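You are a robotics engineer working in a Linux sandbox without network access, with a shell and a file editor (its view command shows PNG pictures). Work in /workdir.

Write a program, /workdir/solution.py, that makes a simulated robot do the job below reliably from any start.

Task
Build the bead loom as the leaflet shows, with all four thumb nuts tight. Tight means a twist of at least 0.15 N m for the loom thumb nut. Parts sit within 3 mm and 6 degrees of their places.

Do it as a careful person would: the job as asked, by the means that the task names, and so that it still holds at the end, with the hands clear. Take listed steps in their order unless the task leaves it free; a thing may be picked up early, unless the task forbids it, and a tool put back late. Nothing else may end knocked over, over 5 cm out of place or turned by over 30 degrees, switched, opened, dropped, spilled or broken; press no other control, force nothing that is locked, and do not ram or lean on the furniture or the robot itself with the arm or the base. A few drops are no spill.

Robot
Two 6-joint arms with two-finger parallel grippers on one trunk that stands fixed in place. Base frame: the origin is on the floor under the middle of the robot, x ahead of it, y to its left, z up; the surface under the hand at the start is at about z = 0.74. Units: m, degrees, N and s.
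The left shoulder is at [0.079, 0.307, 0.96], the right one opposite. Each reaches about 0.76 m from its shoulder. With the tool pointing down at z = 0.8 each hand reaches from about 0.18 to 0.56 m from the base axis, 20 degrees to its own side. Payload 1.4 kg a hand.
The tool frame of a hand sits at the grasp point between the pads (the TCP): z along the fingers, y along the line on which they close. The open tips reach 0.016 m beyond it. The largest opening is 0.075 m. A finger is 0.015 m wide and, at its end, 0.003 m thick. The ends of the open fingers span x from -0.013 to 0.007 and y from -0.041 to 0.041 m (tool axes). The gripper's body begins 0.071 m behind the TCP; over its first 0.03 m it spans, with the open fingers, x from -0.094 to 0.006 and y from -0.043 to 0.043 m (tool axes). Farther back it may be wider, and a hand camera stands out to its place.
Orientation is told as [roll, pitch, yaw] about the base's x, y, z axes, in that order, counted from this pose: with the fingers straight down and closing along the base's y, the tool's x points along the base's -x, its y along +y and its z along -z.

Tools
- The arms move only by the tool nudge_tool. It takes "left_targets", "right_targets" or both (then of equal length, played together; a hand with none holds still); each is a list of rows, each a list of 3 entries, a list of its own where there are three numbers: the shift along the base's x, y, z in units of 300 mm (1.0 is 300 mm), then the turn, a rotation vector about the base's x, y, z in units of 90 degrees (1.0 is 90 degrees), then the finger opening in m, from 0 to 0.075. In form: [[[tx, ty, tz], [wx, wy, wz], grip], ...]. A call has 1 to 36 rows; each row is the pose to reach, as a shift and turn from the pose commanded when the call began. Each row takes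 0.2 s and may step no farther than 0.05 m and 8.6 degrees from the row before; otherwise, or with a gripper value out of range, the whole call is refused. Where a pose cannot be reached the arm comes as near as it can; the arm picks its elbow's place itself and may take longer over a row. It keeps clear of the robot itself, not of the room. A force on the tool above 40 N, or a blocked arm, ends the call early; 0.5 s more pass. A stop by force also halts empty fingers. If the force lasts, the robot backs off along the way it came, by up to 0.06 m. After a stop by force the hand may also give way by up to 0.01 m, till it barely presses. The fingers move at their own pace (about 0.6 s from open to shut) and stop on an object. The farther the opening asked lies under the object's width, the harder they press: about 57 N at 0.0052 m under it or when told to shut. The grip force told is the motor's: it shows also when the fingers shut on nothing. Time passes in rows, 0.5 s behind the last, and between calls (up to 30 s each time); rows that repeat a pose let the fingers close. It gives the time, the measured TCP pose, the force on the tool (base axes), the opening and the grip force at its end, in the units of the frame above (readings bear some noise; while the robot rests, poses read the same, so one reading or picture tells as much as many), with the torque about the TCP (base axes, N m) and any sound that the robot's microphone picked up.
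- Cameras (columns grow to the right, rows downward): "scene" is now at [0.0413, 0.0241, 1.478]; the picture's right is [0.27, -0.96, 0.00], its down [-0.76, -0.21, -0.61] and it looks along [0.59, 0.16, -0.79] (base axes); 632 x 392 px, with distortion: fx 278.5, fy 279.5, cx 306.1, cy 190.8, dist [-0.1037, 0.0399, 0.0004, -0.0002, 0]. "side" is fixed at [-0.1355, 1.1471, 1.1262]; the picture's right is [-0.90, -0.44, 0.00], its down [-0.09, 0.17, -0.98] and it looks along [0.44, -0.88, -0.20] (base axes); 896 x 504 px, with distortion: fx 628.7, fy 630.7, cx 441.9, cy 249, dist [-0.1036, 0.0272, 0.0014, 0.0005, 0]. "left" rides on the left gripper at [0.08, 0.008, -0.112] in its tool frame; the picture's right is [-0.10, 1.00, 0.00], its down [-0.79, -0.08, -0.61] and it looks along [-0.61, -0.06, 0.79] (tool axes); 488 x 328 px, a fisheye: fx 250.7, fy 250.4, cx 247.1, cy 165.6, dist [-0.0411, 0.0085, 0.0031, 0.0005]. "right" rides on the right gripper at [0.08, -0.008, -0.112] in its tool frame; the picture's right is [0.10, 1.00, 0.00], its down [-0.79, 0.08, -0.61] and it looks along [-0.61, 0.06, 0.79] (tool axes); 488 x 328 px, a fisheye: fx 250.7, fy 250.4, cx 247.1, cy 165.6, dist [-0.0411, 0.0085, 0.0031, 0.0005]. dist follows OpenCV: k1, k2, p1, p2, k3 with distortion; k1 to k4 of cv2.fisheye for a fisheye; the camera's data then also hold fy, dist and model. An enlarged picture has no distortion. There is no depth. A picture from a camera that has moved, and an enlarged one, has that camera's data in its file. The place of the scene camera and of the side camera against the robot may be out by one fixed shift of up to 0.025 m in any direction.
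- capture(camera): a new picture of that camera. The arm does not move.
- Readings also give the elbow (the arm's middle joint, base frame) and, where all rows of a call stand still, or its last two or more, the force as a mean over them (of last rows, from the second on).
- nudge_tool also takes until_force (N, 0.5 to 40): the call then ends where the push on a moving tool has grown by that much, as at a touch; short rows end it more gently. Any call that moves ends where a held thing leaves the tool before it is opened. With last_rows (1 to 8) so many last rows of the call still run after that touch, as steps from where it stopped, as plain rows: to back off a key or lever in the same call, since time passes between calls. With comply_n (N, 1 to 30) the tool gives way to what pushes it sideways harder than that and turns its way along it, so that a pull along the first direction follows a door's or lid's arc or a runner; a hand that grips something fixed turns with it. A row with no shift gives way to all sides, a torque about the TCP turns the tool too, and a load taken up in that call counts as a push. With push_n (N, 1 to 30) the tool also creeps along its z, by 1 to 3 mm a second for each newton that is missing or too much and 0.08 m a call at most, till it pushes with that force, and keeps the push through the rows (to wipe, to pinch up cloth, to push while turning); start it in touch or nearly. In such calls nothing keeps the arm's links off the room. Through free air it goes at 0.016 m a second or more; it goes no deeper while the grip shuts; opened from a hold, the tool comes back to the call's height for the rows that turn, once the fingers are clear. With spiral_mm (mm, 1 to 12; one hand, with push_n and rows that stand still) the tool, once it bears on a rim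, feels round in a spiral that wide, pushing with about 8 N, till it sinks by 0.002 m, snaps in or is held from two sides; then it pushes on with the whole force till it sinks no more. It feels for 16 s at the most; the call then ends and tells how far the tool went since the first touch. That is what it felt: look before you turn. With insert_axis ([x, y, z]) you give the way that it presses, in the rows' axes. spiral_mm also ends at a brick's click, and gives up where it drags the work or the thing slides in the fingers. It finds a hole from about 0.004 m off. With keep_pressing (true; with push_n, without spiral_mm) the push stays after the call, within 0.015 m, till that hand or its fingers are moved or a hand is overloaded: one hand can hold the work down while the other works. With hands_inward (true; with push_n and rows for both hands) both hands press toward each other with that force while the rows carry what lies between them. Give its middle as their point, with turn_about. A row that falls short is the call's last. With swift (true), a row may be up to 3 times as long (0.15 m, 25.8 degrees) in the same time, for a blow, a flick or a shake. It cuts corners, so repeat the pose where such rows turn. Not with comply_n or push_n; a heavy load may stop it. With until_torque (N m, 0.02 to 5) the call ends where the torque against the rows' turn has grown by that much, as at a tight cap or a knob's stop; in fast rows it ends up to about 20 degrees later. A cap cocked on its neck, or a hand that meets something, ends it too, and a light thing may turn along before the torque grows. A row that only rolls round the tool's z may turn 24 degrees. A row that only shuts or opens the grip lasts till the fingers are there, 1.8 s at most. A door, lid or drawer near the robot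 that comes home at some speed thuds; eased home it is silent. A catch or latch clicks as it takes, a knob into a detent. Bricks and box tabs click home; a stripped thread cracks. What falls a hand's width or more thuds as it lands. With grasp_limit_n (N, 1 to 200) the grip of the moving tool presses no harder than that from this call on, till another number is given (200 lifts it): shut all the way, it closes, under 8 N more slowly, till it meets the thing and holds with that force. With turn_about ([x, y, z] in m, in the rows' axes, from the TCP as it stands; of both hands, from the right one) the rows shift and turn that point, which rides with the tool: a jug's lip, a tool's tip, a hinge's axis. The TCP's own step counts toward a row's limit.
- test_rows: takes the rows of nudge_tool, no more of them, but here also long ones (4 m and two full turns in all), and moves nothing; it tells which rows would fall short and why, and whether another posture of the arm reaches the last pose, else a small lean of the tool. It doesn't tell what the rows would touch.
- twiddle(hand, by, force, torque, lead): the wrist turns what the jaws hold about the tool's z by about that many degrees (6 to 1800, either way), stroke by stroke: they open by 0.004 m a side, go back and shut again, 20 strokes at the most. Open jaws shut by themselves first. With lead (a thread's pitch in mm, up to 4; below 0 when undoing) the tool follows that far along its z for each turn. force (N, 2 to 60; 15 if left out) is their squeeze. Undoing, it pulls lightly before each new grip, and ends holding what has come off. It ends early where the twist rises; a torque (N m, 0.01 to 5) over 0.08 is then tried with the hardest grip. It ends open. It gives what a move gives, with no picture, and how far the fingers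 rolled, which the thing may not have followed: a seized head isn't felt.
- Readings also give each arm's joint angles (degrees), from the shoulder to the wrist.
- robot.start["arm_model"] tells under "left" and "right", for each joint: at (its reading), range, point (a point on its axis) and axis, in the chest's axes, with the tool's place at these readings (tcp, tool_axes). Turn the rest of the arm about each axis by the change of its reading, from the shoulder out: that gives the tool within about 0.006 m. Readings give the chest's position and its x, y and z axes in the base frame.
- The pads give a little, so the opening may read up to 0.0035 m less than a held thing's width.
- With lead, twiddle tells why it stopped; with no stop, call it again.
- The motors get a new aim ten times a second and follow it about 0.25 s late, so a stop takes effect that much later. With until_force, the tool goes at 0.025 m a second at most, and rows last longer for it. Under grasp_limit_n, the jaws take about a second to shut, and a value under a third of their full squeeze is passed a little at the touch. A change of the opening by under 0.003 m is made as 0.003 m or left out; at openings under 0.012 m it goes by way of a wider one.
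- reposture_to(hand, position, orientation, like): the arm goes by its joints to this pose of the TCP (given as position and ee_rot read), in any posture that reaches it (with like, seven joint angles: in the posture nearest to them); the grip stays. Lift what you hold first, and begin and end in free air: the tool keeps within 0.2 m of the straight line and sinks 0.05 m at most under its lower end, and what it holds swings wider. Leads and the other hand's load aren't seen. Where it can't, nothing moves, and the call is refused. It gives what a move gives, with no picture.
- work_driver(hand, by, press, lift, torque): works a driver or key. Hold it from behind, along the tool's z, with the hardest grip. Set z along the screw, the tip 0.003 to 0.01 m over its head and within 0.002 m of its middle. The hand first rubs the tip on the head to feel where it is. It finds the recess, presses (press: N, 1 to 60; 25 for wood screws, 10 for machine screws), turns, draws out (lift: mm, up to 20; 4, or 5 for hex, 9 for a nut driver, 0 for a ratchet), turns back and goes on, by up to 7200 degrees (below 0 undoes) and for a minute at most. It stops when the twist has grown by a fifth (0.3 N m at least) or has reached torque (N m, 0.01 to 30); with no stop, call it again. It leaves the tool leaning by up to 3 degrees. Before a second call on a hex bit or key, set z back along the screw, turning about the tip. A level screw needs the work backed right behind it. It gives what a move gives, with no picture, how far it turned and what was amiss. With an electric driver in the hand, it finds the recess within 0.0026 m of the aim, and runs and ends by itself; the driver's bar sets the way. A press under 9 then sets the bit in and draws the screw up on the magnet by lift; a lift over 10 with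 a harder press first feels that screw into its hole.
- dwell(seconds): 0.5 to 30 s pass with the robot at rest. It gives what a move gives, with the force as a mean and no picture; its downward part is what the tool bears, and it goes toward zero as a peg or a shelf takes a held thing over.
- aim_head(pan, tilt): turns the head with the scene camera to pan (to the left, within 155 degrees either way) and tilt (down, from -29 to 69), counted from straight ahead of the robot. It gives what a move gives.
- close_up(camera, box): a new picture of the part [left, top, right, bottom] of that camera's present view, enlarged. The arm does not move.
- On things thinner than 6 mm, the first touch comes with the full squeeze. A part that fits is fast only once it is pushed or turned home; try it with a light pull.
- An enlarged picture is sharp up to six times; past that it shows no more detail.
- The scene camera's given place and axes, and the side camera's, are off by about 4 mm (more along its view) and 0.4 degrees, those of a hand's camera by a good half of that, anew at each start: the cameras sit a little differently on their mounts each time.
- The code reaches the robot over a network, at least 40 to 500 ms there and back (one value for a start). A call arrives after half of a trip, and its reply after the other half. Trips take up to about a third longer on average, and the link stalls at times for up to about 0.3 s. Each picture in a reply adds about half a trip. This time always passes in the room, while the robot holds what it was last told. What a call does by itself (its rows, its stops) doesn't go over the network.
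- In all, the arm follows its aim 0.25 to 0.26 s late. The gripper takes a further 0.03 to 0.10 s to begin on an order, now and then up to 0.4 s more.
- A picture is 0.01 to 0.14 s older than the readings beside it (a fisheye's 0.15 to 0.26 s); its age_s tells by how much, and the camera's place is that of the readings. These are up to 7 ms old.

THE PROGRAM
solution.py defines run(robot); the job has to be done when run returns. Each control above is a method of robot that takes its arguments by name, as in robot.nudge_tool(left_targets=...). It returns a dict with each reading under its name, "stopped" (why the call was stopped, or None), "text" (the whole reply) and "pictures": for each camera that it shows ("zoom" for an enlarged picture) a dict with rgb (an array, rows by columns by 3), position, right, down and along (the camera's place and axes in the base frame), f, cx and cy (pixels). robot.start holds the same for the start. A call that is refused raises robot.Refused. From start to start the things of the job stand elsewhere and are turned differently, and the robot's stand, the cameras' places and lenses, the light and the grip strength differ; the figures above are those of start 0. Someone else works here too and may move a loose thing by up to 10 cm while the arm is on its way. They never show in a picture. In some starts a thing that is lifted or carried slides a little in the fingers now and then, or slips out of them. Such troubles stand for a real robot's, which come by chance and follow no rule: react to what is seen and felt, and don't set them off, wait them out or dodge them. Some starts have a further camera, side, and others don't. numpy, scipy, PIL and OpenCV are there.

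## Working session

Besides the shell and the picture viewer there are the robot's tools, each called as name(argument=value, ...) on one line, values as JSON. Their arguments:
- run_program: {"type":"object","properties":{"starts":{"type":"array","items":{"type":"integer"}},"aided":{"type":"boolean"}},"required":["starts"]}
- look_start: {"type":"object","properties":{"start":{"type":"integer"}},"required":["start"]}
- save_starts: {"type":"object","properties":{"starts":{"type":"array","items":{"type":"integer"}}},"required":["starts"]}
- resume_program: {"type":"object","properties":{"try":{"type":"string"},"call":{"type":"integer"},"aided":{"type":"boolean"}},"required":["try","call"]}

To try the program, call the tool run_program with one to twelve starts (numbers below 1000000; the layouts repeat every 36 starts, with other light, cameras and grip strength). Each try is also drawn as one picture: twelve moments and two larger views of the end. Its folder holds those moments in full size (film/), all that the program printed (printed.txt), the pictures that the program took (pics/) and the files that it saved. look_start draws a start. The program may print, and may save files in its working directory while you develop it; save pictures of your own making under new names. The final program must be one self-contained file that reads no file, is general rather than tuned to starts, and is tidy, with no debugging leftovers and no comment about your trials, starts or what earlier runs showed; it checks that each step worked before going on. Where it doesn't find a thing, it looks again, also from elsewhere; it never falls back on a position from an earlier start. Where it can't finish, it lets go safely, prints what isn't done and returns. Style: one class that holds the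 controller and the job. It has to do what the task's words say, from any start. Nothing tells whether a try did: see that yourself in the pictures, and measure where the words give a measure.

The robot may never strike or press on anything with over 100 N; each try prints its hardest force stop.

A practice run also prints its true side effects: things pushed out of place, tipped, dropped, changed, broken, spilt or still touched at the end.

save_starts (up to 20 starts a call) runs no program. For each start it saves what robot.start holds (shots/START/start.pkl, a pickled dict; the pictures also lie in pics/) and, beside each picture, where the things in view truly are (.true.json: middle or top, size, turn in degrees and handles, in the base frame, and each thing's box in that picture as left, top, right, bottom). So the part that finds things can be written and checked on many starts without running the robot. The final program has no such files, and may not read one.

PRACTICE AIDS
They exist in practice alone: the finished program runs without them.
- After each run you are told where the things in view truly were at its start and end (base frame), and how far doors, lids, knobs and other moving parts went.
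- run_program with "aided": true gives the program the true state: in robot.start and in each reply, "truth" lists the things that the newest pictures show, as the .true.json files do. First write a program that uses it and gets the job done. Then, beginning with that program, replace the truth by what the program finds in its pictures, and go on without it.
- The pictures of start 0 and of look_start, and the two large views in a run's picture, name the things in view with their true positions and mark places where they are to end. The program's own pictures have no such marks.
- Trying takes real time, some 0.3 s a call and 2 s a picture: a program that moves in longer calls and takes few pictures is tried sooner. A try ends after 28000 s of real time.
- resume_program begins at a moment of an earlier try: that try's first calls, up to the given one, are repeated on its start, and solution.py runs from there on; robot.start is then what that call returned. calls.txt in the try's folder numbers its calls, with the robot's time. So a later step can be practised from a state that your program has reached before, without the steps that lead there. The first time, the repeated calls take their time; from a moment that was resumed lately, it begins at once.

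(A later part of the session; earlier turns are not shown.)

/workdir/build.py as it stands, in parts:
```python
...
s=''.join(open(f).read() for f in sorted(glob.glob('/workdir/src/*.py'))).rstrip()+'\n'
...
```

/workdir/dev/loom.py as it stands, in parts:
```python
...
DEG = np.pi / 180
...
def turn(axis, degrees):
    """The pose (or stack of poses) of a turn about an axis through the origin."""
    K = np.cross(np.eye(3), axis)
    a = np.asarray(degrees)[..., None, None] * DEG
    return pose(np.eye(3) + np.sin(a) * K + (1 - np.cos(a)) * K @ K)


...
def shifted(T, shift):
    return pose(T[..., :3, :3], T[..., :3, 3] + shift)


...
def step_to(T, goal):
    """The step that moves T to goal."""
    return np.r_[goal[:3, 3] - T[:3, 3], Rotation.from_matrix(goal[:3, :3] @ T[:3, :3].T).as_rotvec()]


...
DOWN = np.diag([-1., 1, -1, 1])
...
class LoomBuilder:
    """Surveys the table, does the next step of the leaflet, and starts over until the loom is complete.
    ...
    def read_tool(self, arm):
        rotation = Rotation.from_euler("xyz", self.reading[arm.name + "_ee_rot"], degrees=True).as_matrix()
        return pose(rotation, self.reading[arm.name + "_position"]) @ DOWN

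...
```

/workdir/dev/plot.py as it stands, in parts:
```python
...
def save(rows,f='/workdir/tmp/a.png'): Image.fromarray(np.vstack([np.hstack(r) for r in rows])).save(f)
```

```bash
cd /workdir; cat src/a_geom.py src/b_parts.py
```

```text
"""Builds the bead loom in the leaflet's order.

The head camera finds the board, the base and the loose parts by fitting their outlines. The hand
cameras refine each grasp and each placing, and their sightings calibrate the arms. A part that lies
too far out or the wrong way up is first set down somewhere better.

Lengths are in metres, except in the outlines of parts and fingers (millimetres). Angles are degrees.
"""
from types import SimpleNamespace as Record

import cv2
import numpy as np
from numpy.linalg import inv, norm
from scipy.ndimage import gaussian_filter1d
from scipy.optimize import least_squares
from scipy.spatial import ConvexHull
from scipy.spatial.distance import cdist
from scipy.spatial.transform import Rotation

MM = 1e-3
DEG = np.pi / 180
X, Y, Z = np.eye(3)


# ---------------------------------------------------------------------------------------- poses

def unit(v):
    return v / (norm(v, axis=-1, keepdims=True) + 1e-12)


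def pose(rotation=np.eye(3), position=(0, 0, 0)):
    """One 4x4 pose, or a stack of them."""
    rotation, position = np.asarray(rotation), np.asarray(position)
    T = np.zeros(np.broadcast_shapes(rotation.shape[:-2], position.shape[:-1]) + (4, 4))
    T[..., :3, :3], T[..., :3, 3], T[..., 3, 3] = rotation, position, 1
    return T


def turn(axis, degrees):
    """The pose (or stack of poses) of a turn about an axis through the origin."""
    K = np.cross(np.eye(3), axis)
    a = np.asarray(degrees)[..., None, None] * DEG
    return pose(np.eye(3) + np.sin(a) * K + (1 - np.cos(a)) * K @ K)


def at_mm(x, y, z):
    return pose(position=np.array([x, y, z]) * MM)


def shifted(T, shift):
    return pose(T[..., :3, :3], T[..., :3, 3] + shift)


def moved(T, step):
    """T shifted by step[:3] and turned on the spot by the rotation vector step[3:]."""
    return pose(Rotation.from_rotvec(step[3:]).as_matrix() @ T[:3, :3], T[:3, 3] + step[:3])


def step_to(T, goal):
    """The step that moves T to goal."""
    return np.r_[goal[:3, 3] - T[:3, 3], Rotation.from_matrix(goal[:3, :3] @ T[:3, :3].T).as_rotvec()]


def apply(T, points):
    return np.asarray(points) @ np.swapaxes(T[..., :3, :3], -1, -2) + T[..., None, :3, 3]


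def point(T, p):
    return T[..., :3, :3] @ p + T[..., :3, 3]


def angle(a, b):
    return np.arccos(np.clip((a * b).sum(-1), -1, 1)) / DEG


def aligning(a, b):
    """The least rotation that takes the direction a to b."""
    axis = np.cross(a, b)
    if norm(axis) < 1e-6:
        axis = np.cross(a, Y if abs(a[1]) < .9 else X)
    return turn(unit(axis), angle(a, b))


def spread(shift_mm, turn_degrees):
    """Standard deviations of a pose along and about the world's axes."""
    return np.r_[np.ones(3) * shift_mm * MM, np.ones(3) * turn_degrees * DEG]


# --------------------------------------------------------------------------------------- shapes
# A shape has edge samples and convex solids. A sample is a row: point, step along the edge, the
# normals of the two faces that meet there, and whether it only shows as an outline (a round wall).

def shape(edges=(), solids=()):
    return Record(edges=np.vstack([np.zeros((0, 13)), *edges]), solids=list(solids))


def join(*shapes):
    return shape([s.edges for s in shapes], [body for s in shapes for body in s.solids])


def placed(s, T):
    e, back = s.edges, inv(T)
    turned = (e[:, 3:12].reshape(-1, 3, 3) @ T[:3, :3].T).reshape(-1, 9)
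    return shape([np.c_[apply(T, e[:, :3]), turned, e[:, 12]]],
                 [Record(points=apply(T, b.points), planes=b.planes @ back) for b in s.solids])


def solid(points):
    points = np.array(points, float) * MM
    return Record(points=points, planes=np.unique(ConvexHull(points).equations.round(7), axis=0))


def box(xs, ys, zs):
    return solid([(x, y, z) for x in xs for y in ys for z in zs])


def edge(a, b, normal1, normal2, step, outline_only=False):
    a, b = np.array(a, float), np.array(b, float)
    n = max(1, int(norm(b - a) / step + .37))
    points = a + np.outer((np.arange(n) + .5) / n, b - a)
    return np.c_[points * MM, np.tile(np.r_[(b - a) / n * MM, normal1, normal2, outline_only], (n, 1))]


def prism(outline, half_width, step):
    """The edges of an outline in x and z (anticlockwise), drawn out along y."""
    corners = np.array(outline, float)
    ahead = np.roll(corners, -1, 0)
    way = unit(ahead - corners)
    normals = np.c_[way[:, 1], np.zeros(len(way)), -way[:, 0]]
    edges = []
    for i, ((x, z), (x2, z2)) in enumerate(zip(corners, ahead)):
        edges.append(edge((x, -half_width, z), (x, half_width, z), normals[i], normals[i - 1], step))
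        for side in (-1, 1):
            y = side * half_width
            edges.append(edge((x, y, z), (x2, y, z2), normals[i], side * Y, step))
    return shape(edges)


def brick(half_length, half_width, bottom, top, step):
    outline = [(-half_length, bottom), (half_length, bottom), (half_length, top), (-half_length, top)]
    body = box((-half_length, half_length), (-half_width, half_width), (bottom, top))
    return join(prism(outline, half_width, step), shape(solids=[body]))


def lathe(profile, step, at=(0, 0, 0), rims=None, walls=True):
    """A profile of (radius, z) turned about z; rims picks the corners that show as circles."""
    profile = np.array(profile, float)
    way = unit(np.diff(profile, axis=0))
    normals = np.c_[way[:, 1], -way[:, 0]]
    edges, solids = [], []

    def around(a, rz):
        return np.stack([rz[0] * np.cos(a), rz[0] * np.sin(a), rz[1] + 0 * a], -1)

    for i in range(1, len(profile) - 1) if rims is None else rims:
        length = 2 * np.pi * profile[i, 0]
        n = max(12, int(length / step + .37))
        a = np.arange(n) * 2 * np.pi / n
        edges.append(np.c_[(around(a, profile[i]) + at) * MM, around(a + np.pi / 2, (length / n * MM, 0)),
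                           around(a, normals[i - 1]), around(a, normals[i]), np.zeros(n)])
    for low, high, normal in zip(profile, profile[1:], normals):
        if walls and normal[0] > .5 and high[1] - low[1] > 2:
            edges += [edge(around(a, low) + at, around(a, high) + at, around(a - 5 * DEG, normal),
                           around(a + 5 * DEG, normal), step, True) for a in np.arange(0, 360, 10) * DEG]
            a = np.arange(0, 360, 22.5) * DEG
            solids.append(solid(np.vstack([around(a, low), around(a, high)]) + at))
    return shape(edges, solids)


def pin(x, y, foot, top, radius):
    return lathe([(0, foot), (radius, foot), (radius, top - 1), (radius - 1, top), (0, top)], 1.5, (x, y, 0), (3,))


def hole(x, z, radius, facing=1):
    """The mouth of a hole along z, in a face that looks up (1) or down (-1)."""
    mouth = lathe([(radius + 9, 0), (radius + .6, 0), (radius, -.6), (radius, -9)], 1, walls=False)
    return placed(mouth, at_mm(x, 0, z) @ turn(X, 90 - 90 * facing))


# ---------------------------------------------------------------------------------------- parts
# Each part's x runs along its length and its z points up as it sits in the loom.

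STUDS = [(x, y) for y in (72, -12) for x in (-94, 94)]
PEG, RING = (-40, -60), (36, -60)
BOARD_LENGTH, BOARD_WIDTH, BOARD_TOP, TABLE_TOP = .78, .30, .75, .74


def base_shape():
    ring = lathe([(31, 16), (26.4, 16), (26.4, 22.6), (23.4, 22.6), (23.4, 16), (0, 16)], 2, (*RING, 0), (2, 3), False)
    return join(brick(150, 92, 4.3, 16, 3), ring, pin(*PEG, 16, 53, 3), *[pin(x, y, 16, 77.5, 2.4) for x, y in STUDS])


def rail_shape():
    half = [(140, 0), (140, 36), (117.6, 36), (117.6, 18), (106.4, 18), (106.4, 36),
            (58.6, 36), (58.6, 20), (45.4, 20), (45.4, 36)]
    spans = [(-140, 140, 18), (-106.4, 106.4, 20), (-45.4, 45.4, 36)]
    spans += [(side * a, side * b, 36) for side in (-1, 1) for a, b in ((117.6, 140), (58.6, 106.4))]
    return join(prism(half + [(-x, z) for x, z in half[::-1]], 9, 3),
                shape(solids=[box((a, b), (-9, 9), (0, top)) for a, b, top in spans]),
                *[join(hole(side * 94, 36, 2.9), pin(side * 130, 0, 36, 45, 2.4)) for side in (-1, 1)])


def roller_shape():
    half = [(13, 30.5), (12, 31.5), (5, 31.5), (5, 53.5), (12.6, 53.5), (14.6, 55.5), (14.6, 63.5),
            (12.6, 65.5), (0, 65.5)]
    return placed(lathe([(r, -z) for r, z in half[::-1]] + half, 2), turn(Y, 90))


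def comb_shape():
    outline = [(-32, 0), (32, 0), (32, 8), (54, 8), (54, 34), (-54, 34), (-54, 8), (-32, 8)]
    spring = lathe([(0, -30), (3.7, -30), (3.7, 30), (0, 30)], 3)
    return join(prism(outline, 6, 2), placed(spring, at_mm(0, 0, 37.4) @ turn(Y, 90)),
                shape(solids=[box((-54, 54), (-6, 6), (8, 34)), box((-32, 32), (-6, 6), (0, 34))]))


def block_shape():
    return join(brick(27, 9, 0, 12, 1.5), *[hole(x, z, 2.9, up) for x in (-18, 18) for z, up in ((12, 1), (0, -1))])


def nut_shape():
    body = lathe([(0, 0), (6.3, 0), (6.3, 4.5), (10.8, 4.5), (10.8, 13.1), (9.7, 14), (0, 14)], 1)
    return join(body, hole(0, 14, 2.6), hole(0, 0, 2.6, -1))


def dish_shape():
    return lathe([(0, 0), (22, 0), (22, 20), (19, 20), (19, 3), (0, 3)], 2)


def spool_shape():
    body = lathe([(0, 0), (15, 0), (15, 2.5), (11.5, 2.5), (11.5, 29.5), (15, 29.5), (15, 32), (0, 32)], 1.5)
    return join(body, hole(0, 32, 3.7), hole(0, 0, 3.7, -1))


def finger_points():
    """Points on the finger that lies toward the tool's +y, counted from its inner face."""
    points = []
    for z in (16.5, 13, 9, 4, -2, -9, -16, -23, -30, -38, -46, -55):
        back = np.interp(z, (-55, -30, 16.5), (-94, -39, -9))
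        thickness = np.interp(z, (-55, -40, -12, 16.5), (25, 19, 7.2, 3))
        points += [(x, y, z) for x in np.linspace(back, 6, int((6 - back) / 9) + 2) for y in (0, thickness)]
    return np.array(points) * MM


def body_points():
    """Points on the gripper's body, its camera and the wrist."""
    palm = [(x, y, -69) for x in np.linspace(-96, 8, 10) for y in np.linspace(-45, 45, 8)]
    wrist = [(x, y, z) for x in (-96, -44, 8) for y in (-45, 0, 45) for z in (-100, -135, -170, -210)]
    rod = [(x, y, -112) for x in (25, 40, 55) for y in (-12, 0, 12)]
    camera = [(80 + .79 * up - .61 * ahead, y, .61 * up + .79 * ahead - 112)
              for up in (-14, 0, 14) for ahead in (-22, -10, 2, 13) for y in (-22, -11, 0, 11, 22)]
    return np.array(palm + wrist + rod + camera) * MM


FINGER, BODY = finger_points(), body_points()
FINGERTIP = np.array([-1.5, 0, 16.5]) * MM
PAD = np.array([(x, 0, z) for x in range(-8, 6, 2) for z in np.arange(15.5, 0, -2)]) * MM


def hand_points(opening):
    """Points on the whole hand in the tool's frame, for one opening or a list of them."""
    finger = FINGER + np.asarray(opening)[..., None, None] / 2 * Y
    return np.concatenate([finger, finger * [1, -1, 1], np.broadcast_to(BODY, finger.shape[:-2] + BODY.shape)], -2)


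def hand_solids(opening):
    """What the hand hides from a camera, with a margin."""
    outline = [(-11, 18.5, 5), (8.5, 18.5, 5), (8.5, -62, 30), (-66, -62, 30)]
    fingers = [solid([(x, side * (opening / 2 / MM + y), z) for x, z, outer in outline for y in (-1.2, outer)])
               for side in (-1, 1)]
    return shape(solids=fingers + [box((-100, 12), (-60, 60), (-130, -62))])


def finger_edges(opening):
    """The edges of the fingers that the hand's own camera sees."""
    corners = np.array([(-38.8, 0, -30), (-8.9, 0, 16.1), (4.4, 0, 17), (6.1, 2.2, 16.2), (6.1, 7.2, -12),
                        (6.2, 18.85, -40)]) + Y * (opening / 2 / MM + .4)
    return shape([edge(a * flip, b * flip, X, -Z, .6) for flip in ([1, 1, 1], [1, -1, 1])
                  for a, b in zip(corners, corners[1:])])


def grip(axis, width, xs, z, depth, cost=0., room=7):
    """Ways to close the fingers along axis on the points (x, 0, z), their tips up to depth beyond them."""
    return [(axis, width * MM, np.array([x, 0, z]) * MM, depth * MM, cost + abs(x) / 60, room * MM) for x in xs]


def inside(s, points):
    """Which points lie in one of the shape's solids."""
    result = np.zeros(points.shape[:-1], bool)
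    for body in s.solids:
        near = ((points > body.points.min(0)) & (points < body.points.max(0))).all(-1)
        result[near] |= (points[near] @ body.planes[:, :3].T + body.planes[:, 3] < 0).all(-1)
    return result


def grasps_of(outline, grips):
    """All tool poses in the part's frame for these grips, with enough pad on the part and the hand clear of it."""
    rows = []
    for axis, width, centre, depth, cost, room in grips:
        attitudes = turn(axis, np.arange(0, 360, 5)) @ aligning(Y, axis)
        hand = np.vstack([hand_points(width + 1.5 * MM), hand_points(width + 2 * room)])
        for shallower, extra in ((0, 0), (2, .15), (4, .5), (5.5, 1.3)):
            tools = shifted(attitudes, centre) @ pose(position=Z * (depth - shallower * MM) - FINGERTIP)
            holds = inside(outline, apply(tools, PAD)).sum(-1) >= 5
            rows += [(T, width, room, cost + extra) for T in tools[holds & ~inside(outline, apply(tools, hand)).any(-1)]]
    tools, widths, rooms, costs = (np.array(column) for column in zip(*rows))
    return Record(tools=tools, widths=widths, rooms=rooms, costs=costs)


def kind(outline, middle, colours, probes, rests, grips, places, entry, round_about=None, two_sided=False):
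    """All that is known of one kind of part.

    middle: the height of its middle. probes: places along x and the colour that shows there.
    rests: the ways that it can lie, each one move from the one before, as the direction of the part
    that points up and the lean from which it rights itself. places: where such parts sit on the base;
    entry: how far above that it begins to engage. same: the turns that leave it looking the same.
    """
    middle = Z * middle * MM
    same = turn(Z, np.arange(0, 360, 15 if round_about is Z else 180))
    if round_about is X:
        same = (same[:, None] @ turn(X, np.arange(0, 360, 15))).reshape(-1, 4, 4)
    if two_sided:
        same = np.vstack([same, same @ pose(position=2 * middle) @ turn(X, 180)])
    return Record(shape=outline, middle=middle, colours=colours, probes=probes, rests=rests, places=places,
                  grasps=grasps_of(outline, grips), entry=entry * MM, round_about=round_about, same=same,
                  size=norm(outline.edges[:, :3] - middle, axis=1).max())


def across(x, z):
    return [at_mm(side * x, 30, z) @ turn(Z, 90) for side in (-1, 1)]


BOARD = join(brick(390, 150, -10, -2, 6), brick(387, 147, -2, 0, 6))
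LEAFLET = placed(brick(212, 1.5, 0, 300, 6), turn(X, -30))
BASE = base_shape()

# In the order of the leaflet's steps.
KINDS = dict(
    rail=kind(rail_shape(), 18, ["brown"], [(x, "brown") for x in range(-130, 131, 20)], [(Z, 10), (Y, 20)],
              grip(Y, 18, (0, -15, 15, -30, 30), 24, 10) + grip(Y, 18, (-75, 75), 24, 12, 5)
              + grip(X, 47.8, (-82.5, 82.5), 28, 5, 6, room=3),
              [at_mm(0, y, 16) for y in (72, -12)], 61.5),
    roller=kind(roller_shape(), 0, ["pink", "wood"], [(-60, "pink"), (0, "wood"), (60, "pink")], [(Z, 5)],
                grip(Y, 26, (0, -18, 18), 0, 10) + grip(Y, 29.2, (-59.5, 59.5), 0, 10, 1.5),
                across(112, 39), 25, round_about=X),
    comb=kind(comb_shape(), 20, ["wood"], [(x, "wood") for x in range(-48, 49, 12)], [(Z, 0), (X, 0), (Y, 20)],
              grip(Y, 12, (0, -18, 18), 24, 9) + grip(Y, 12, (-42, 42), 22, 9, 1) + grip(Z, 26, (-45, 45), 21, 4, 1),
              across(52, 28), 24),
    block=kind(block_shape(), 6, ["white"], [(x, "white") for x in (-24, -8, 0, 8, 24)], [(Z, 25), (Y, 10), (X, 0)],
               grip(Y, 18, (0, -8, 8, -17, 17), 6, 4) + grip(X, 54, [0], 6, 4, .4) + grip(X, 54, [0], 9, 2, 1.5)
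               + grip(Z, 12, (0, -17, 17), 6, 6) + grip(Z, 12, (0, -10, 10), 6, -2, 1.5) + grip(Z, 12, [0], 6, -8, 3),
               [at_mm(x, y, 52) for y in (72, -12) for x in (-112, 112)], 25.5, two_sided=True),
    nut=kind(nut_shape(), 8, ["brass"], [(0, "brass")], [(Z, 22), (X, 12), (-Z, 20)],
             grip(Y, 21, [0], 9.5, 6) + grip(Y, 21, [0], 7, 3, .6),
             [at_mm(x, y, 64) for x, y in STUDS], 13.5, round_about=Z),
    dish=kind(dish_shape(), 10, ["teal"], [(0, "teal")], [(Z, 25), (X, 5), (-Z, 25)], grip(Y, 44, [0], 12, 4),
              [at_mm(*RING, 16)], 7, round_about=Z),
    spool=kind(spool_shape(), 16, ["white", "purple"], [(0, "purple")], [(Z, 20), (X, 20)], grip(Y, 30, [0], 16, 12),
               [at_mm(*PEG, 16)], 37, round_about=Z, two_sided=True))


def closest_same(k, goal, T):
    """Of the poses that look like goal, the one whose attitude is closest to that of T."""
    options = goal @ k.same
    goal = options[(options[:, :3, :3] * T[:3, :3]).sum((1, 2)).argmax()]
    if k.round_about is not None:
        goal = goal @ turn(k.round_about, step_to(goal, T)[3:] @ goal[:3, :3] @ k.round_about / DEG)
    return goal


def sits(k, T, goal):
    """Whether a part at T is in the place goal, as far as a hand's camera can tell."""
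    off, turned = point(T, k.middle) - point(goal, k.middle), step_to(closest_same(k, goal, T), T)[3:]
    return off[2] < .003 and norm(off[:2]) < .004 and norm(turned) < 8 * DEG


def rest_of(k, T):
    """The number of the rest that the pose is nearest to."""
    return int(np.argmax([((T @ k.same)[:, 2, :3] @ up).max() for up, _ in k.rests]))
```

```bash
cd /workdir; cat src/c_match.py; cat build.py; cat tmp/lg.py; cat tmp/f.sh; cat tmp/raw.py
```

```text
# ----------------------------------------------------------------------------- fitting outlines
# A view is a picture without distortion: rgb, f, centre, the camera's pose T, and tone, which is the
# log of brightness and colour, or NaN where nothing is seen.

def camera_pose(picture):
    u, _, vt = np.linalg.svd(np.array([picture["right"], picture["down"], picture["along"]]).T)
    return pose(u @ vt, picture["position"])


def make_view(rgb, f, centre, T):
    mix = np.array([[.3, .5, .2], [1.2, -1.2, 0], [.5, .5, -1]], np.float32)
    tone = cv2.GaussianBlur(np.log(rgb.astype(np.float32) + 20) @ mix.T, (0, 0), .8)
    return Record(rgb=rgb, tone=tone, f=f, centre=np.array(centre, float), T=T)


def project(view, points):
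    c = (points - view.T[:3, 3]) @ view.T[:3, :3]
    return c[..., :2] / np.maximum(c[..., 2:], 1e-3) * view.f + view.centre


def unproject(view, pixels, z):
    """Where the rays through these pixels reach the height z."""
    flat = (np.asarray(pixels, float) - view.centre) / view.f
    rays = np.concatenate([flat, np.ones_like(flat[..., :1])], -1) @ view.T[:3, :3].T
    return view.T[:3, 3] + rays * (z - view.T[2, 3]) / rays[..., 2:]


def hidden(points, eye, solids, margin):
    """Which points lie behind one of the solids, grown by margin, as seen from eye."""
    result = np.zeros(len(points), bool)
    for body in solids:
        gap = points @ body.planes[:, :3].T + body.planes[:, 3] - margin
        rate = (eye - points) @ body.planes[:, :3].T
        t = -gap / np.where(np.abs(rate) < 1e-12, 1e-12, rate)
        enters, leaves = np.where(rate < 0, t, 0).max(1), np.where(rate >= 0, t, 1).min(1)
        result |= np.maximum(enters, 0) < np.minimum(leaves, 1)
    return result


def in_line_of_sight(view, s, T, solids):
    """Those of the solids that could hide some of the shape."""
    pixels = project(view, apply(T, s.edges[::7, :3]))
    low, high = pixels.min(0) - 40, pixels.max(0) + 40
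    spans = [project(view, body.points) for body in solids]
    return [body for body, u in zip(solids, spans) if (u.min(0) < high).all() and (u.max(0) > low).all()]


def visible_edges(view, s, T, others=(), most=400):
    """Evenly spaced edge samples that show: their points, pixels, and directions along and across."""
    e, eye = s.edges, point(inv(T), view.T[:3, 3])
    rays = unit(eye - e[:, :3])
    faces1, faces2 = (rays * e[:, 6:9]).sum(1), (rays * e[:, 9:12]).sum(1)
    e = e[np.where(e[:, 12] > 0, faces1 * faces2 < 0, np.maximum(faces1, faces2) > .05)]
    points = apply(T, e[:, :3])
    pixels = project(view, points)
    steps = project(view, points + e[:, 3:6] @ T[:3, :3].T) - pixels
    inside = (pixels > 3).all(1) & (pixels < np.array(view.tone.shape[1::-1]) - 4).all(1)
    run = np.cumsum(norm(steps, axis=1) * inside)
    i = np.flatnonzero(np.diff(np.floor(run / max(3, run.max(initial=0) / most)), prepend=0))
    i = i[~hidden(e[i, :3], eye, s.solids, -.9 * MM)]
    i = i[~hidden(points[i], view.T[:3, 3], others, -1 * MM)]
    along = unit(steps[i])
    return Record(points=points[i], pixels=pixels[i], along=along, across=along[:, ::-1] * [-1, 1], count=len(i))


def edge_strength(view, edges, reach):
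    """How clearly (0 to 1) the picture has a matching edge at each offset across each sample."""
    offsets = np.arange(-reach - 1, reach + 2)[:, None, None] * edges.across[:, None, None]
    grid = edges.pixels[:, None, None] + offsets + np.array([[-2], [0], [2]]) * edges.along[:, None, None]
    tone = cv2.remap(view.tone, grid.astype(np.float32).reshape(edges.count, -1, 2), None, cv2.INTER_LINEAR,
                     borderMode=cv2.BORDER_REPLICATE).reshape(edges.count, -1, 3, 3)
    across = norm((tone[:, 2:] - tone[:, :-2]).mean(2), axis=-1) / 2
    along = norm(tone[:, 1:-1, 2] - tone[:, 1:-1, 0], axis=-1) / 4
    strength = np.fmax(across - along, 0)
    return strength / (strength + .07)


def shares(edges):
    """Weights under which samples that fall on the same edge of the picture count once together."""
    apart = cdist(edges.pixels, edges.pixels, "sqeuclidean")
    return 1 / (np.exp(-apart / 6) * (edges.along @ edges.along.T) ** 2).sum(1)


def pixel_rates(view, edges, pivot):
    """How far each sample moves across its edge for a step of the shape's pose."""
    c = (edges.points - view.T[:3, 3]) @ view.T[:3, :3]
    depth = -(edges.across * c[:, :2]).sum(1) / c[:, 2]
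    rates = np.c_[edges.across, depth] * view.f / c[:, 2:] @ view.T[:3, :3].T
    return np.c_[rates, np.cross(edges.points - pivot, rates)]


def fit(views, s, expected, deviation, others=(), start=None, scatter=4.):
    """The pose of a shape whose edges lie best on those of the views, near the expected pose.

    Many trial poses, scattered by some pixels about start, climb the edge strength together.
    deviation is a spread or an information matrix. The score is the mean strength of the edges,
    and gain how much more strength they gather than chance would give.
    """
    T = expected if start is None else start
    prior = np.diag(deviation ** -2.) if deviation.ndim == 1 else deviation
    random = np.random.default_rng(0)
    screens = [in_line_of_sight(view, s, T, others) for view in views]
    for wide in [scatter] * (scatter > 2) + [min(scatter, 2), 0]:
        reach = int(3 * wide + 5)
        shown = [(view, visible_edges(view, s, T, screen)) for view, screen in zip(views, screens)]
        shown = [(view, edges) for view, edges in shown if edges.count]
        n = sum(edges.count for _, edges in shown)
        if n < 8:
            return Record(T=T, score=0., gain=0., count=n, information=prior)
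        J = np.vstack([pixel_rates(view, edges, T[:3, 3]) for view, edges in shown])
        weights = np.concatenate([shares(edges) for _, edges in shown])
        strength = np.vstack([edge_strength(view, edges, reach) for view, edges in shown]) * weights[:, None]
        JJ, home = (J[:, :, None] * J[:, None]).reshape(n, 36), step_to(T, expected)
        cloud = np.linalg.cholesky(inv(J.T @ J / n / (wide ** 2 / 3 + 1e-6) + prior))
        steps = random.standard_normal((40 if wide else 1, 6)) @ cloud.T
        steps[0] = 0
        rows = np.arange(n) * (2 * reach + 1)
        for blur in (2, 1.3, .8) if wide > 2 else (1.2, .7) if wide else (.6,):
            smooth = gaussian_filter1d(strength, blur, axis=1, mode="nearest")
            smooth, slope = smooth.ravel(), np.gradient(smooth, axis=1).ravel()
            for _ in range(6):
                offset = np.clip(steps @ J.T + reach, 0, 2 * reach - 1e-6)
                i, part = offset.astype(int) + rows, offset % 1
                value = smooth[i] + (smooth[i + 1] - smooth[i]) * part
                pull = (slope[i] + (slope[i + 1] - slope[i]) * part) @ J / 2 + (home - steps) @ prior
                information = (value @ JJ).reshape(-1, 6, 6) / (2 * blur ** 2 + 3) + prior
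                steps = steps + 1.5 * np.linalg.solve(information, pull[..., None])[..., 0]
        gains = value.sum(1) - (((steps - home) @ prior) * (steps - home)).sum(1)
        best = gains.argmax()
        T = moved(T, steps[best])
    return Record(T=T, score=value[best].sum() / (weights.sum() + 5), gain=gains[best] - strength.mean() * n,
                  count=weights.sum(), information=information[best])


def edge_maps(view, scale):
    """Edge strength in twelve directions, in a picture that is smaller by scale."""
    kept = vars(view).setdefault("maps", {})
    if scale not in kept:
        small = cv2.resize(view.tone, None, fx=1 / scale, fy=1 / scale, interpolation=cv2.INTER_AREA)
        small = cv2.GaussianBlur(small, (0, 0), .5)
        gx, gy = cv2.Sobel(small, -1, 1, 0) / 8, cv2.Sobel(small, -1, 0, 1) / 8
        xx, xy, yy = (gx * gx).sum(-1), (gx * gy).sum(-1), (gy * gy).sum(-1)
        maps = []
        for a in np.arange(0, 180, 15) * DEG:
            c, s = np.float32(np.cos(a)), np.float32(np.sin(a))
            across = np.abs(c * c * xx + 2 * c * s * xy + s * s * yy)
            g = np.fmax(np.sqrt(across) - 2 * np.sqrt(np.abs(xx + yy - across)), 0) ** 2
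            g = g / (g + .03 ** 2)
            maps.append(g - .7 * cv2.blur(g, (9, 9)))
        kept[scale] = np.array(maps)
    return kept[scale]


def slide(view, s, poses, reach, others=(), scale=2):
    """Each pose shifted across the view, by reach pixels at most, to where it matches best; best first."""
    maps, r = edge_maps(view, scale), int(reach / scale) + 1
    others = in_line_of_sight(view, s, poses[0], others)
    shown = [(T, visible_edges(view, s, T, others, 150)) for T in poses]
    shown = [(T, edges, np.rint((edges.pixels + .5) / scale - .5).astype(int)) for T, edges in shown if edges.count]
    if not shown:
        return [(0., poses[0])]
    every = np.vstack([cells for _, _, cells in shown])
    low, high = np.maximum(every.min(0) - r, 0), every.max(0) + r + 1
    patch = np.pad(maps[:, low[1]:high[1], low[0]:high[0]], ((0, 0), (r, r + 1), (r, r + 1)))
    windows = np.lib.stride_tricks.sliding_window_view(patch, (2 * r + 1, 2 * r + 1), (1, 2))
    found = []
    for T, edges, cells in shown:
        ways = np.rint(np.arctan2(edges.across[:, 1], edges.across[:, 0]) / DEG / 15).astype(int) % 12
        total = windows[ways, cells[:, 1] - low[1], cells[:, 0] - low[0]].sum(0)
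        total = cv2.GaussianBlur(total, (0, 0), .7) / (edges.count + 10)
        row, column = np.unravel_index(total.argmax(), total.shape)
        depth = (edges.points.mean(0) - view.T[:3, 3]) @ view.T[:3, 2]
        shift = view.T[:3, :2] @ [column - r, row - r] * scale * depth / view.f
        found.append((total.max(), shifted(T, shift)))
    return sorted(found, key=lambda match: -match[0])


"""python3 build.py [final] [key=value ...]  -> dev/loom.py, solution.py"""
import glob,sys,json
s=''.join(open(f).read() for f in sorted(glob.glob('/workdir/src/*.py'))).rstrip()+'\n'
open('/workdir/dev/loom.py','w').write(s)
if 'final' in sys.argv: open('/workdir/solution.py','w').write(s)
elif 'debug' in sys.argv:
    cfg={k:(int(v) if v.isdigit() else v) for k,v in (a.split('=') for a in sys.argv[1:] if '=' in a)}
    open('/workdir/solution.py','w').write(s+open('/workdir/dev/debug.py').read().replace("json.load(open('/workdir/dev/cfg.json'))",repr(cfg)))
"""compact digest of run logs: python3 tmp/lg.py 019 [start..]"""
import sys,glob,re,numpy as np
for d in sorted(glob.glob(f'runs/{sys.argv[1]}_start*')):
    n=d.split('start')[1]
    if sys.argv[2:] and n not in sys.argv[2:]: continue
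    out=[];cur=None;t=0;rep=None
    for l in open(d+'/log.txt'):
        m=re.match(r'\[(\d+)\]\s+(\S+)(.*)',l)
        if not m: continue
        c,w,rest=m.groups()
        if w=='CARRY':
            a=rest.split();arm='L' if ' left ' in rest else 'R';to=re.search(r'-> (\S)',rest).group(1)
            cost=float(re.search(r'cost (\S+)',rest).group(1))
            out.append(f"{a[0][:3]}{to if to!='[' else '~'}{arm}"+(f'(c{cost:.0f})' if cost>3 else ''));cur=c
        elif w=='TIGHTEN': out.append('T'+rest.strip());cur=c;k=0
        elif w=='stroke':
            k+=1;out[-1]=out[-1].split('#')[0]+f'#{k}'
        elif w=='BASE': cur=c
        elif w in('held','world','near') and cur:
            v=np.array(re.search(r'\[(.*?)\]',rest).group(1).split(),float);s=float(rest.split()[0][1:])
            if np.abs(v[:3]).max()>(2 if w=='held' else 4) or np.abs(v[3:]).max()>2 or s<.3: out.append(f'<{c} {w} s{s} {" ".join(f"{x:.0f}" for x in v)}>')
        elif w=='dip':
            if rest.split()[1]=='ON': out[-1]+='x'
        elif w=='sits':
            if 'False' in rest: out[-1]+='!'
        elif w=='spiral': out.append(f'<{c} spiral{"+" if "sank" in rest else "-"}>')
        elif w=='stop' and 'until' not in rest and 'spiral' not in rest: out.append(f'<{c} stop {rest[:70]}>')
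        elif w=='SETBACK': out.append(f'!!{c} {rest[15:-2]}!!')
        elif w=='SURVEY':
            t=rest.split()[1];g=rest[rest.index('gone'):]
            if g.strip()!='gone [] new []': out.append(f'{{{c} '+re.sub(r"['\"]|, None|\.\d(?!\d)",'',g).replace('gone [] ','').replace(' new []','')+'}')
    print(f'== {n} t={t}:',' '.join(out))
# f.sh try start from to
awk -F'[][]' -v a=$3 -v b=$4 '$2>=a && $2<=b' /workdir/runs/$1_start$2/log.txt | grep -v ' stop ' | sed 's/"[a-z]* joints allow[^"]*",//; s/the commanded pose.*//; s/.the [a-z]* tool went since the first touch//; s/stopped in row 2//; s/  */ /g; s/\[ /[/g' | cut -c1-${5:-200}; echo
"""raw.py out scale box|- cols run:call ... : raw hand pictures ('+' after call = annotated)"""
import sys,glob,subprocess
fs=[]
for a in sys.argv[5:]:
    run,c=a.split(':')
    if c.endswith('+'): fs.append(f'runs/{run}/v{int(c[:-1]):04d}.jpg');continue
    calls=[int(l.split()[0]) for l in open(f'runs/{run}/calls.txt') if 'close_up' in l]
    fs.append(sorted(glob.glob(f'runs/{run}/pics/*_zoom.png'),key=lambda f:int(f.split('/')[-1].split('_')[0]))[calls.index(int(c))])
subprocess.run(['python3','tmp/crop.py',*sys.argv[1:5],*fs])
```

```bash
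cd /workdir; python3 tmp/lg.py 024 19 3 | cut -c1-2500; bash tmp/f.sh 024 19 655 760 | head -70
```

```text
== 19 t=1382: spo~R <51 world s0.52 -2 -8 -2 -0 -0 -0> rai0L rai1R rol1R <138 world s0.46 4 -4 -2 0 1 -1> rol0L com0L com1R blo0L!! blo1R blo2L(c5) blo~R(c7) {353 gone [(block)] new [block[ 478.  -280  750. ]m0.93]} blo3R nut0Lxxx T0#13 nut1R T1#13 nut3R T3#13 nut2R <669 world s0.58 -1 1 6 1 -0 -0> !!674 the fingers met something on their way to the nut!! nut2L !!689 the fingers met something on their way to the nut!! nut2R <699 world s0.54 -3 2 6 1 0 0> !!704 the fingers met something on their way to the nut!! nut2R <714 world s0.54 -2 2 8 1 0 0> !!719 the fingers met something on their way to the nut!! nut2R <729 world s0.26 -1 -1 4 1 -0 0> <729 near s0.16 0 0 0 0 -0 -0> !!729 the nut does not lie as it was seen!! nut2R <739 world s0.27 -1 -1 4 1 -0 0> <739 near s0.16 1 2 0 -0 -0 0> !!739 the nut does not lie as it was seen!! {747 gone [(nut)]} nut2R <755 world s0.29 -0 1 5 1 -0 -0> <755 near s0.18 0 -2 0 -0 0 0> !!755 the nut does not lie as it was seen!!
== 3 t=2047: spo~R <45 world s0.56 -2 -4 -0 -1 1 -0> rai1Rxxxxxxxxxxxxxxxx !!156 the rail does not go into its place!! rai1Lx rai0R <209 held s0.5 -1 -0 1 -0 2 -0>xx rol0L <239 world s0.52 5 3 -2 0 1 -0> <248 held s0.46 2 0 -0 0 -0 0> <250 held s0.47 2 0 -0 0 -0 0> <258 held s0.37 2 0 -0 0 -0 0> rol1R(c3)! com0R com1L blo2R blo3L blo1R blo0L nut2R T2#13 nut3L!!!!!x T3#14 nut0R <686 stop  {} stopped in row 2 (right hand): the held thing left the tool;> !!686 the nut left the fingers!! {695 new [nut[ 431 -309  750. ]m0.75]} nut0R <697 world s0.49 -4 -1 2 0 -3 -0> <705 held s0.29 -1 -0 -0 0 0 0>xxxxxxxx!xxxx!xx !!781 the nut does not go into its place!! {793 gone [(nut)] new [nut[ 432.  -306  750. ]m0.77]} nut0R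 <795 world s0.45 -0 -1 -6 -1 -0 0> <801 held s0.26 1 -0 0 0 0 0> <803 held s0.27 1 -0 0 0 0 0> <811 held s0.27 0 -0 0 0 0 0> {820 gone [(nut, 0)]} nut~L(c5) nut1L T1#14 !!965 no loose nut shows!! !!1001 no loose nut shows!! !!1037 no loose nut shows!! nut~L(c10) <1054 near s0.19 -0 -0 -0 -0 0 -1> !!1054 the nut does not lie as it was seen!! {1061 gone [(nut)]}
[656] shut [0.0198]
[657] stroke 0.25 10 / 24 [0.0, -0.07, -0.07] [0.4, 0.4, -1.1]
[660] world s0.54 n206 [1.4 -2.2 0.6 -0.1 -0. -0.5]
[667] SURVEY t 1199 16 base [436.1 5.2 750.6] [0.2 -0. -87.5] gone [] new []
[667] CARRY nut [315.7 167.7 746.1] -> 2 right cost 1.0 tilt 29 grasp [3.9 0. 21.5] q [70. 63. 58. 42. -26. -64.] [39. 62. 50. 60. 26. -94.]
[669] held s0.53 n55 [-0.3 -0.1 0.1 0. -0.1 -0. ]
[669] world s0.58 n172 [-1.4 1.4 5.6 1.1 -0.2 -0.3]
[669] near s0.54 n47 [-0.6 0.2 -0.2 -0. -0.2 -0.1]
[673] settle 4 [-17.7 -3.5 25.2 -1. 0.7 0.6]
[674] feel 49.0 [-19.8 -3. 44.8 -1.2 0.7 0.7] [0.0, -4.4, 2.3]
[674] SETBACK RuntimeError('the fingers met something on their way to the nut')
[682] SURVEY t 1223 16 base [436.1 5.2 750.6] [0.2 -0. -87.5] gone [] new []
[682] CARRY nut [315.7 167.7 746.1] -> 2 left cost 1.1 tilt 29 grasp [3.9 0. 21.5] q [-35. 12. 153. -11. 18. 31.] [-13. 41. 91. 53. -24. 73.]
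[684] world s0.53 n177 [-0.2 1.9 -0.8 0.2 0.2 0.1]
[684] near s0.51 n48 [-0.7 0.2 -0.3 -0. -0.3 -0.1]
[688] settle 4 [-16.9 -2.7 29.4 -0.2 0.6 0.3]
[689] feel 52.3 [-16.9 -3. 49.4 -0.2 0.6 0.3] [-0.7, 0.1, 0.8]
[689] SETBACK RuntimeError('the fingers met something on their way to the nut')
[697] SURVEY t 1242 16 base [436.1 5.2 750.6] [0.2 -0. -87.5] gone [] new []
[697] CARRY nut [315.7 167.7 746.1] -> 2 right cost 1.3 tilt 34 grasp [-5.7 0. 20.7] q [80. 64. 69. 34. -32. 106.] [51. 55. 56. 44. 5. 14.]
[699] world s0.54 n272 [-2.6 1.8 6. 0.7 0.1 0.2]
[699] near s0.51 n39 [-0.2 0.3 -0. 0. -0.3 0.1]
[703] settle 4 [-20.2 -2. 78.9 -1. 0.4 -0.3]
[704] feel 102.9 [-23.5 2.4 100.3 0.1 -0. -0.2] [-0.1, 0.1, -0.2]
[704] SETBACK RuntimeError('the fingers met something on their way to the nut')
[712] SURVEY t 1267 16 base [436.1 5.2 750.6] [0.2 -0. -87.5] gone [] new []
[712] CARRY nut [315.7 167.7 746.1] -> 2 right cost 2.4 tilt 35 grasp [-6.4 0. 22.6] q [80. 61. 75. 24. -32. 95.] [51. 55. 56. 44. 5. 14.]
[714] world s0.54 n294 [-1.8 2.3 7.6 1.2 0.2 0.2]
[714] near s0.48 n38 [-0.3 0.1 -0. -0. -0.3 -0. ]
[718] settle 4 [-17.8 -6.8 81.2 -1. -0.2 -0.1]
[719] feel 103.8 [-20.4 -6.8 101.7 -0. -0.4 0. ] [-0.3, 0.0, -0.5]
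[719] SETBACK RuntimeError('the fingers met something on their way to the nut')
[727] SURVEY t 1293 16 base [436.1 5.2 750.6] [0.2 -0. -87.5] gone [] new []
[727] CARRY nut [315.7 167.7 746.1] -> 2 right cost 2.4 tilt 39 grasp [1.3 0. 20. ] q [73. 61. 65. 34. -36. -65.] [42. 63. 44. 65. 16. -97.]
[729] world s0.26 n202 [-1.1 -1.1 3.9 1.1 -0.4 0.3]
[729] near s0.16 n34 [0. 0.1 0. 0.2 -0.3 -0.3]
[729] SETBACK RuntimeError('the nut does not lie as it was seen')
[737] SURVEY t 1313 16 base [436.1 5.2 750.6] [0.2 -0. -87.5] gone [] new []
[737] CARRY nut [315.7 167.7 746.1] -> 2 right cost 2.4 tilt 39 grasp [1.3 0. 20. ] q [73. 61. 66. 34. -36. -65.] [42. 63. 44. 65. 16. -97.]
[739] world s0.27 n203 [-1.4 -0.9 4.4 1. -0.4 0.2]
[739] near s0.16 n33 [0.7 1.9 0. -0. -0.4 0. ]
[739] SETBACK RuntimeError('the nut does not lie as it was seen')
[747] SURVEY t 1333 15 base [436.1 5.2 750.6] [0.2 -0. -87.5] gone [('nut', None)] new []
[749] world s0.50 n193 [1.5 0.1 -0.2 0.1 -0.2 0.1]
[752] world s0.55 n188 [1.5 -1.2 -0.8 -0.1 -0.1 -0.2]
[753] CARRY nut [317.5 166.3 747.5] -> 2 right cost 2.2 tilt 41 grasp [3.5 0. 23.6] q [74. 57. 73. 29. -37. -80.] [40. 62. 47. 62. 21. -96.]
[755] world s0.29 n209 [-0.2 0.6 5.3 1.1 -0. -0.1]
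[755] near s0.18 n44 [0.1 -2. 0. -0.2 0.5 0.1]
[755] SETBACK RuntimeError('the nut does not lie as it was seen')
```

```bash
cd /workdir; ls runs/024_start19 | grep -v -E '^(v|s)[0-9]|state' ; awk '$1>=668 && $1<=690' runs/024_start19/calls.txt | cut -c1-400; awk -F'[][]' '$2>=668 && $2<=720' runs/024_start19/log.txt | grep stop | cut -c1-200; awk '$1>=668 && $1<=690' runs/024_start19/motion.txt
```

```text
calls.txt
film
film.png
log.txt
motion.txt
pics
printed.txt
solution.py
668 1209.5 s nudge_tool
669 1209.6 s close_up
670 1211.0 s nudge_tool
671 1211.8 s nudge_tool
672 1212.7 s nudge_tool
673 1213.6 s nudge_tool
674 1214.8 s nudge_tool
675 1216.5 s nudge_tool
676 1223.0 s nudge_tool
677 1223.2 s close_up
678 1223.5 s close_up
679 1223.7 s close_up
680 1224.0 s close_up
681 1224.2 s close_up
682 1224.5 s close_up
683 1231.2 s nudge_tool
684 1231.3 s close_up
685 1232.9 s nudge_tool
686 1233.7 s nudge_tool
687 1234.6 s nudge_tool
688 1235.5 s nudge_tool
689 1236.4 s nudge_tool
690 1238.1 s nudge_tool
668 -1 0 0 29 0.168874 2.062263 -0.629815 -0.006993 -0.278603 0.326695 0.2594 0.2022 0.8197 5.5 -29.7 1.2 -0.1 -3.6 2.7
670 -1 0 0 3 0.068249 0.004267 -0.081728 0.009341 -0.007696 -0.006392 0.2611 0.2015 0.8198 5.5 -29.7 1.1 -0.5 -1.3 2.1
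671 -1 0 0 3 0.041037 0.018894 -0.060147 0.015022 -0.00841 -0.004269 0.2611 0.2015 0.8199 5.5 -29.7 1.1 0.2 -0.6 1.6
672 -1 0 0 3 0.040747 0.018056 -0.061365 0.014482 -0.008222 -0.004269 0.2611 0.2015 0.8199 5.5 -29.7 1.1 -0.8 -1.4 2.4
673 -1 0 0 3 0.040831 0.018303 -0.0611 0.014644 -0.008278 -0.004269 0.2611 0.2015 0.8199 5.5 -29.7 1.1 -0.9 -0.3 1.5
674 -1 0 0 11 0.040618 0.019374 -0.128154 0.014382 -0.008165 -0.004269 0.2589 0.2023 0.8194 5.3 -29.7 1.3 0.0 -4.4 2.3
675 -1 0 0 5 -0.082331 0.024352 0.230636 0.021061 -0.00204 0.002203 0.2355 0.2103 0.878 7.1 -30.1 0.2 0.0 1.4 0.3
676 -1 0 0 29 -0.085853 -2.080951 0.409534 -0.007226 0.289398 -0.326082 0.2092 -0.4119 1.0067 0.8 -5.5 -27.8 -0.6 0.1 -0.3
683 1 0 0 15 0.330556 -1.163882 -0.623589 0.117851 -0.299981 -0.478057 0.2767 0.1701 0.8146 0.5 -30.5 0.3 -0.7 -0.2 0.2
685 1 0 0 3 0.054703 0.012802 -0.10279 0.002349 -0.002389 -0.004286 0.2766 0.1699 0.8146 0.5 -30.5 0.2 -1.2 1.0 -0.6
686 1 0 0 3 0.05665 0.000646 -0.086953 -0.000411 -0.012191 -0.002678 0.2766 0.1699 0.8146 0.5 -30.5 0.2 0.4 0.5 0.9
687 1 0 0 3 0.05665 0.000646 -0.086953 -0.000411 -0.012191 -0.002678 0.2766 0.1699 0.8146 0.5 -30.5 0.2 -0.2 0.5 -0.2
688 1 0 0 3 0.05665 0.000646 -0.086953 -0.000411 -0.012191 -0.002678 0.2766 0.1699 0.8146 0.5 -30.5 0.2 -0.8 0.4 0.9
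689 1 0 0 12 0.055819 0.002236 -0.154158 -0.000391 -0.012202 -0.002677 0.2766 0.1699 0.8146 0.5 -30.5 0.2 -0.7 0.1 0.8
690 1 0 0 5 -0.042893 -0.028135 0.20381 -0.011867 -0.016844 0.002333 0.2622 0.1645 0.8715 -0.2 -31.4 0.5 0.4 0.0 -0.6
```

```bash
cd /workdir; ls runs/024_start19/film; cat > solution.py <<'EOF'
import numpy as np
from PIL import Image
def run(robot):
    r = robot.nudge_tool(left_targets=[[[0.056*k/3, 0, -0.087*k/3], [0,0,0], .035] for k in (1,2,3)])
    print(r['text'])
    print(robot.test_rows(left_targets=[[[0.056*k/3, 0, -0.087*k/3], [0,0,0], .035] for k in (1,2,3)])['text'])
    for c in ('scene','left'):
        Image.fromarray(robot.capture(camera=c)['pictures'][c]['rgb']).save(c+'_now.png')
EOF
```

```text
00_0s.png
01_56s.png
02_93s.png
03_168s.png
04_245s.png
05_346s.png
06_476s.png
07_659s.png
08_856s.png
09_1056s.png
10_1238s.png
11_1383s.png
```

resume_program(try="024_start19", call=686)

```text
start 19: the program ran to its end; ended at 1235 s after 4 calls; force stops 0; side effects: none; picture: runs/025_start19/film.png
truly, at the start (base frame, m): loom base middle [0.513, 0.032, 0.788], turned -90.0 degrees; side rail middle [0.463, 0.244, 0.772], turned 0.0 degrees; warp roller middle [0.528, 0.302, 0.764], turned -90.0 degrees; spring comb middle [0.285, 0.344, 0.76], turned 176.0 degrees; side rail middle [0.504, -0.177, 0.772], turned -1.0 degrees; warp roller middle [0.573, -0.312, 0.763], turned -176.0 degrees; spring comb middle [0.377, -0.238, 0.77], turned -90.0 degrees; bearing block middle [0.477, 0.356, 0.756], turned 129.0 degrees; bearing block middle [0.619, 0.397, 0.754], turned 115.0 degrees; bearing block middle [0.47, -0.314, 0.756], turned -90.0 degrees; bearing block middle [0.63, -0.303, 0.749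], turned -95.0 degrees; thread spool middle [0.358, -0.123, 0.766], turned -90.0 degrees; seed bead dish middle [0.318, 0.458, 0.75], turned -21.0 degrees; loom thumb nut middle [0.304, 0.181, 0.749], turned 32.0 degrees; loom thumb nut middle [0.39, 0.414, 0.757], turned -135.0 degrees; loom thumb nut middle [0.353, -0.308, 0.757], turned 0.0 degrees
truly, at the end (base frame, m): loom base middle [0.43, 0.018, 0.788], turned -88.0 degrees; side rail middle [0.502, 0.021, 0.788], turned -87.0 degrees; warp roller middle [0.455, 0.132, 0.789], turned -87.0 degrees; spring comb middle [0.458, 0.072, 0.798], turned 93.0 degrees; side rail middle [0.418, 0.018, 0.788], turned 93.0 degrees; warp roller middle [0.466, -0.092, 0.789], turned -87.0 degrees; spring comb middle [0.463, -0.032, 0.798], turned -87.0 degrees; bearing block middle [0.497, 0.133, 0.808], turned 93.0 degrees; bearing block middle [0.414, 0.13, 0.808], turned 93.0 degrees; bearing block middle [0.507, -0.091, 0.808], turned -87.0 degrees; bearing block middle [0.423, -0.095, 0.808], turned 93.0 degrees; thread spool middle [0.433, -0.407, 0.756], turned -30.0 degrees; seed bead dish middle [0.318, 0.458, 0.75], turned -21.0 degrees; loom thumb nut middle [0.304, 0.181, 0.749], turned 32.0 degrees; loom thumb nut middle [0.498, 0.115, 0.821], turned 47.0 degrees; loom thumb nut middle [0.506, -0.073, 0.821], turned 33.0 degrees
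t: 1234.6
left_position: [0.2768, 0.1697, 0.8145]
left_ee_rot: [0.5, -30.5, 0.2]
left_wrist_force: [-0.2, 0.3, -0.1]
left_moment: [-0.01, 0.01, 0.01]
left_grip_width: 0.035
left_grip_force: 0.0
left_joint angles: [37.8, -3.5, 0.0, 151.6, 7.3, 108.7, 34.0]
left_elbow: [0.0629, 0.298, 1.2232]
left hand out of reach, approached as far as the arm can: row 1 (row 1: the arm would meet the robot's body; short by 0.01 m and 0.0 degrees)
right_position: [0.2095, -0.412, 1.0068]
right_ee_rot: [0.8, -5.6, -27.8]
right_wrist_force: [0.0, 0.0, -1.1]
right_moment: [-0.01, -0.01, -0.02]
right_grip_width: 0.035
right_grip_force: 0.0
right_joint angles: [-36.2, -13.7, 0.0, 109.7, 78.5, 88.4, -8.4]
right_elbow: [0.0259, -0.275, 1.2172]
left joints allow a turn about the tool's z of: [120.0, -80.0]
chest position: [-0.0, -0.0001, 0.9601]
chest axes: [[1.0, 0.0, 0.0], [0.0, 1.0, 0.0], [0.0, 0.0, 1.0]]
head pan, tilt: [3.0, 56.0]
left hand would fall short: row 1, 2, 3 (row 1: the arm would meet the robot's body; short by 0.01 m and 0.0 degrees; no clear posture reaches the last pose from here; it does with the tool turned by [-9.0, 11.0, -5.0] degrees about the base axes)
```

View /workdir/runs/024_start19/film/10_1238s.png

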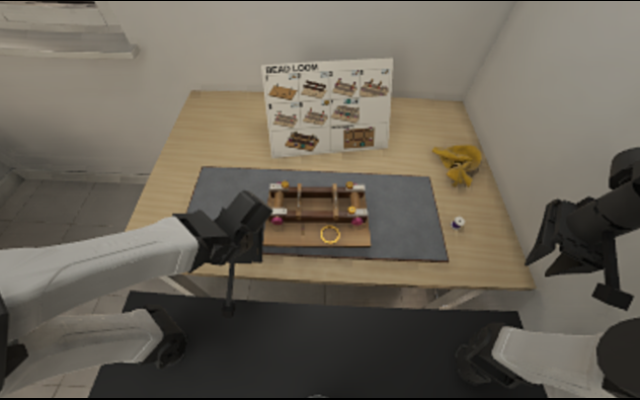

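```bash
cd /workdir; python3 build.py; cp dev/loom.py solution.py; cat >> solution.py <<'EOF'

import re, pickle
def run(robot):
    b = LoomBuilder(robot); out = []
    for arm in b.arms:
        T0 = b.read_tool(arm)
        for y in (.3, .15, -.1):
            for z in (.76, .8, .84, .88, .92):
                for yaw, tilt in ((0, 0), (0, 30), (0, 50), (-60, 30)):
                    xs = np.arange(.42, .13, -.01)
                    Ts = [shifted(turn(Y, -tilt) @ turn(Z, yaw * arm.side) @ DOWN, [x, y * arm.side, z]) for x in xs]
                    steps = [step_to(T0, T) for T in Ts]
                    r = robot.test_rows(**{arm.name + '_targets': [[(s[:3] / .3).tolist(), (s[3:] / DEG / 90).tolist(), .075] for s in steps]})
                    out.append((arm.side, y, z, yaw, tilt, Ts, r['text']))
    pickle.dump(out, open('probe.pkl', 'wb'))
EOF
```

```text
(no output)
```

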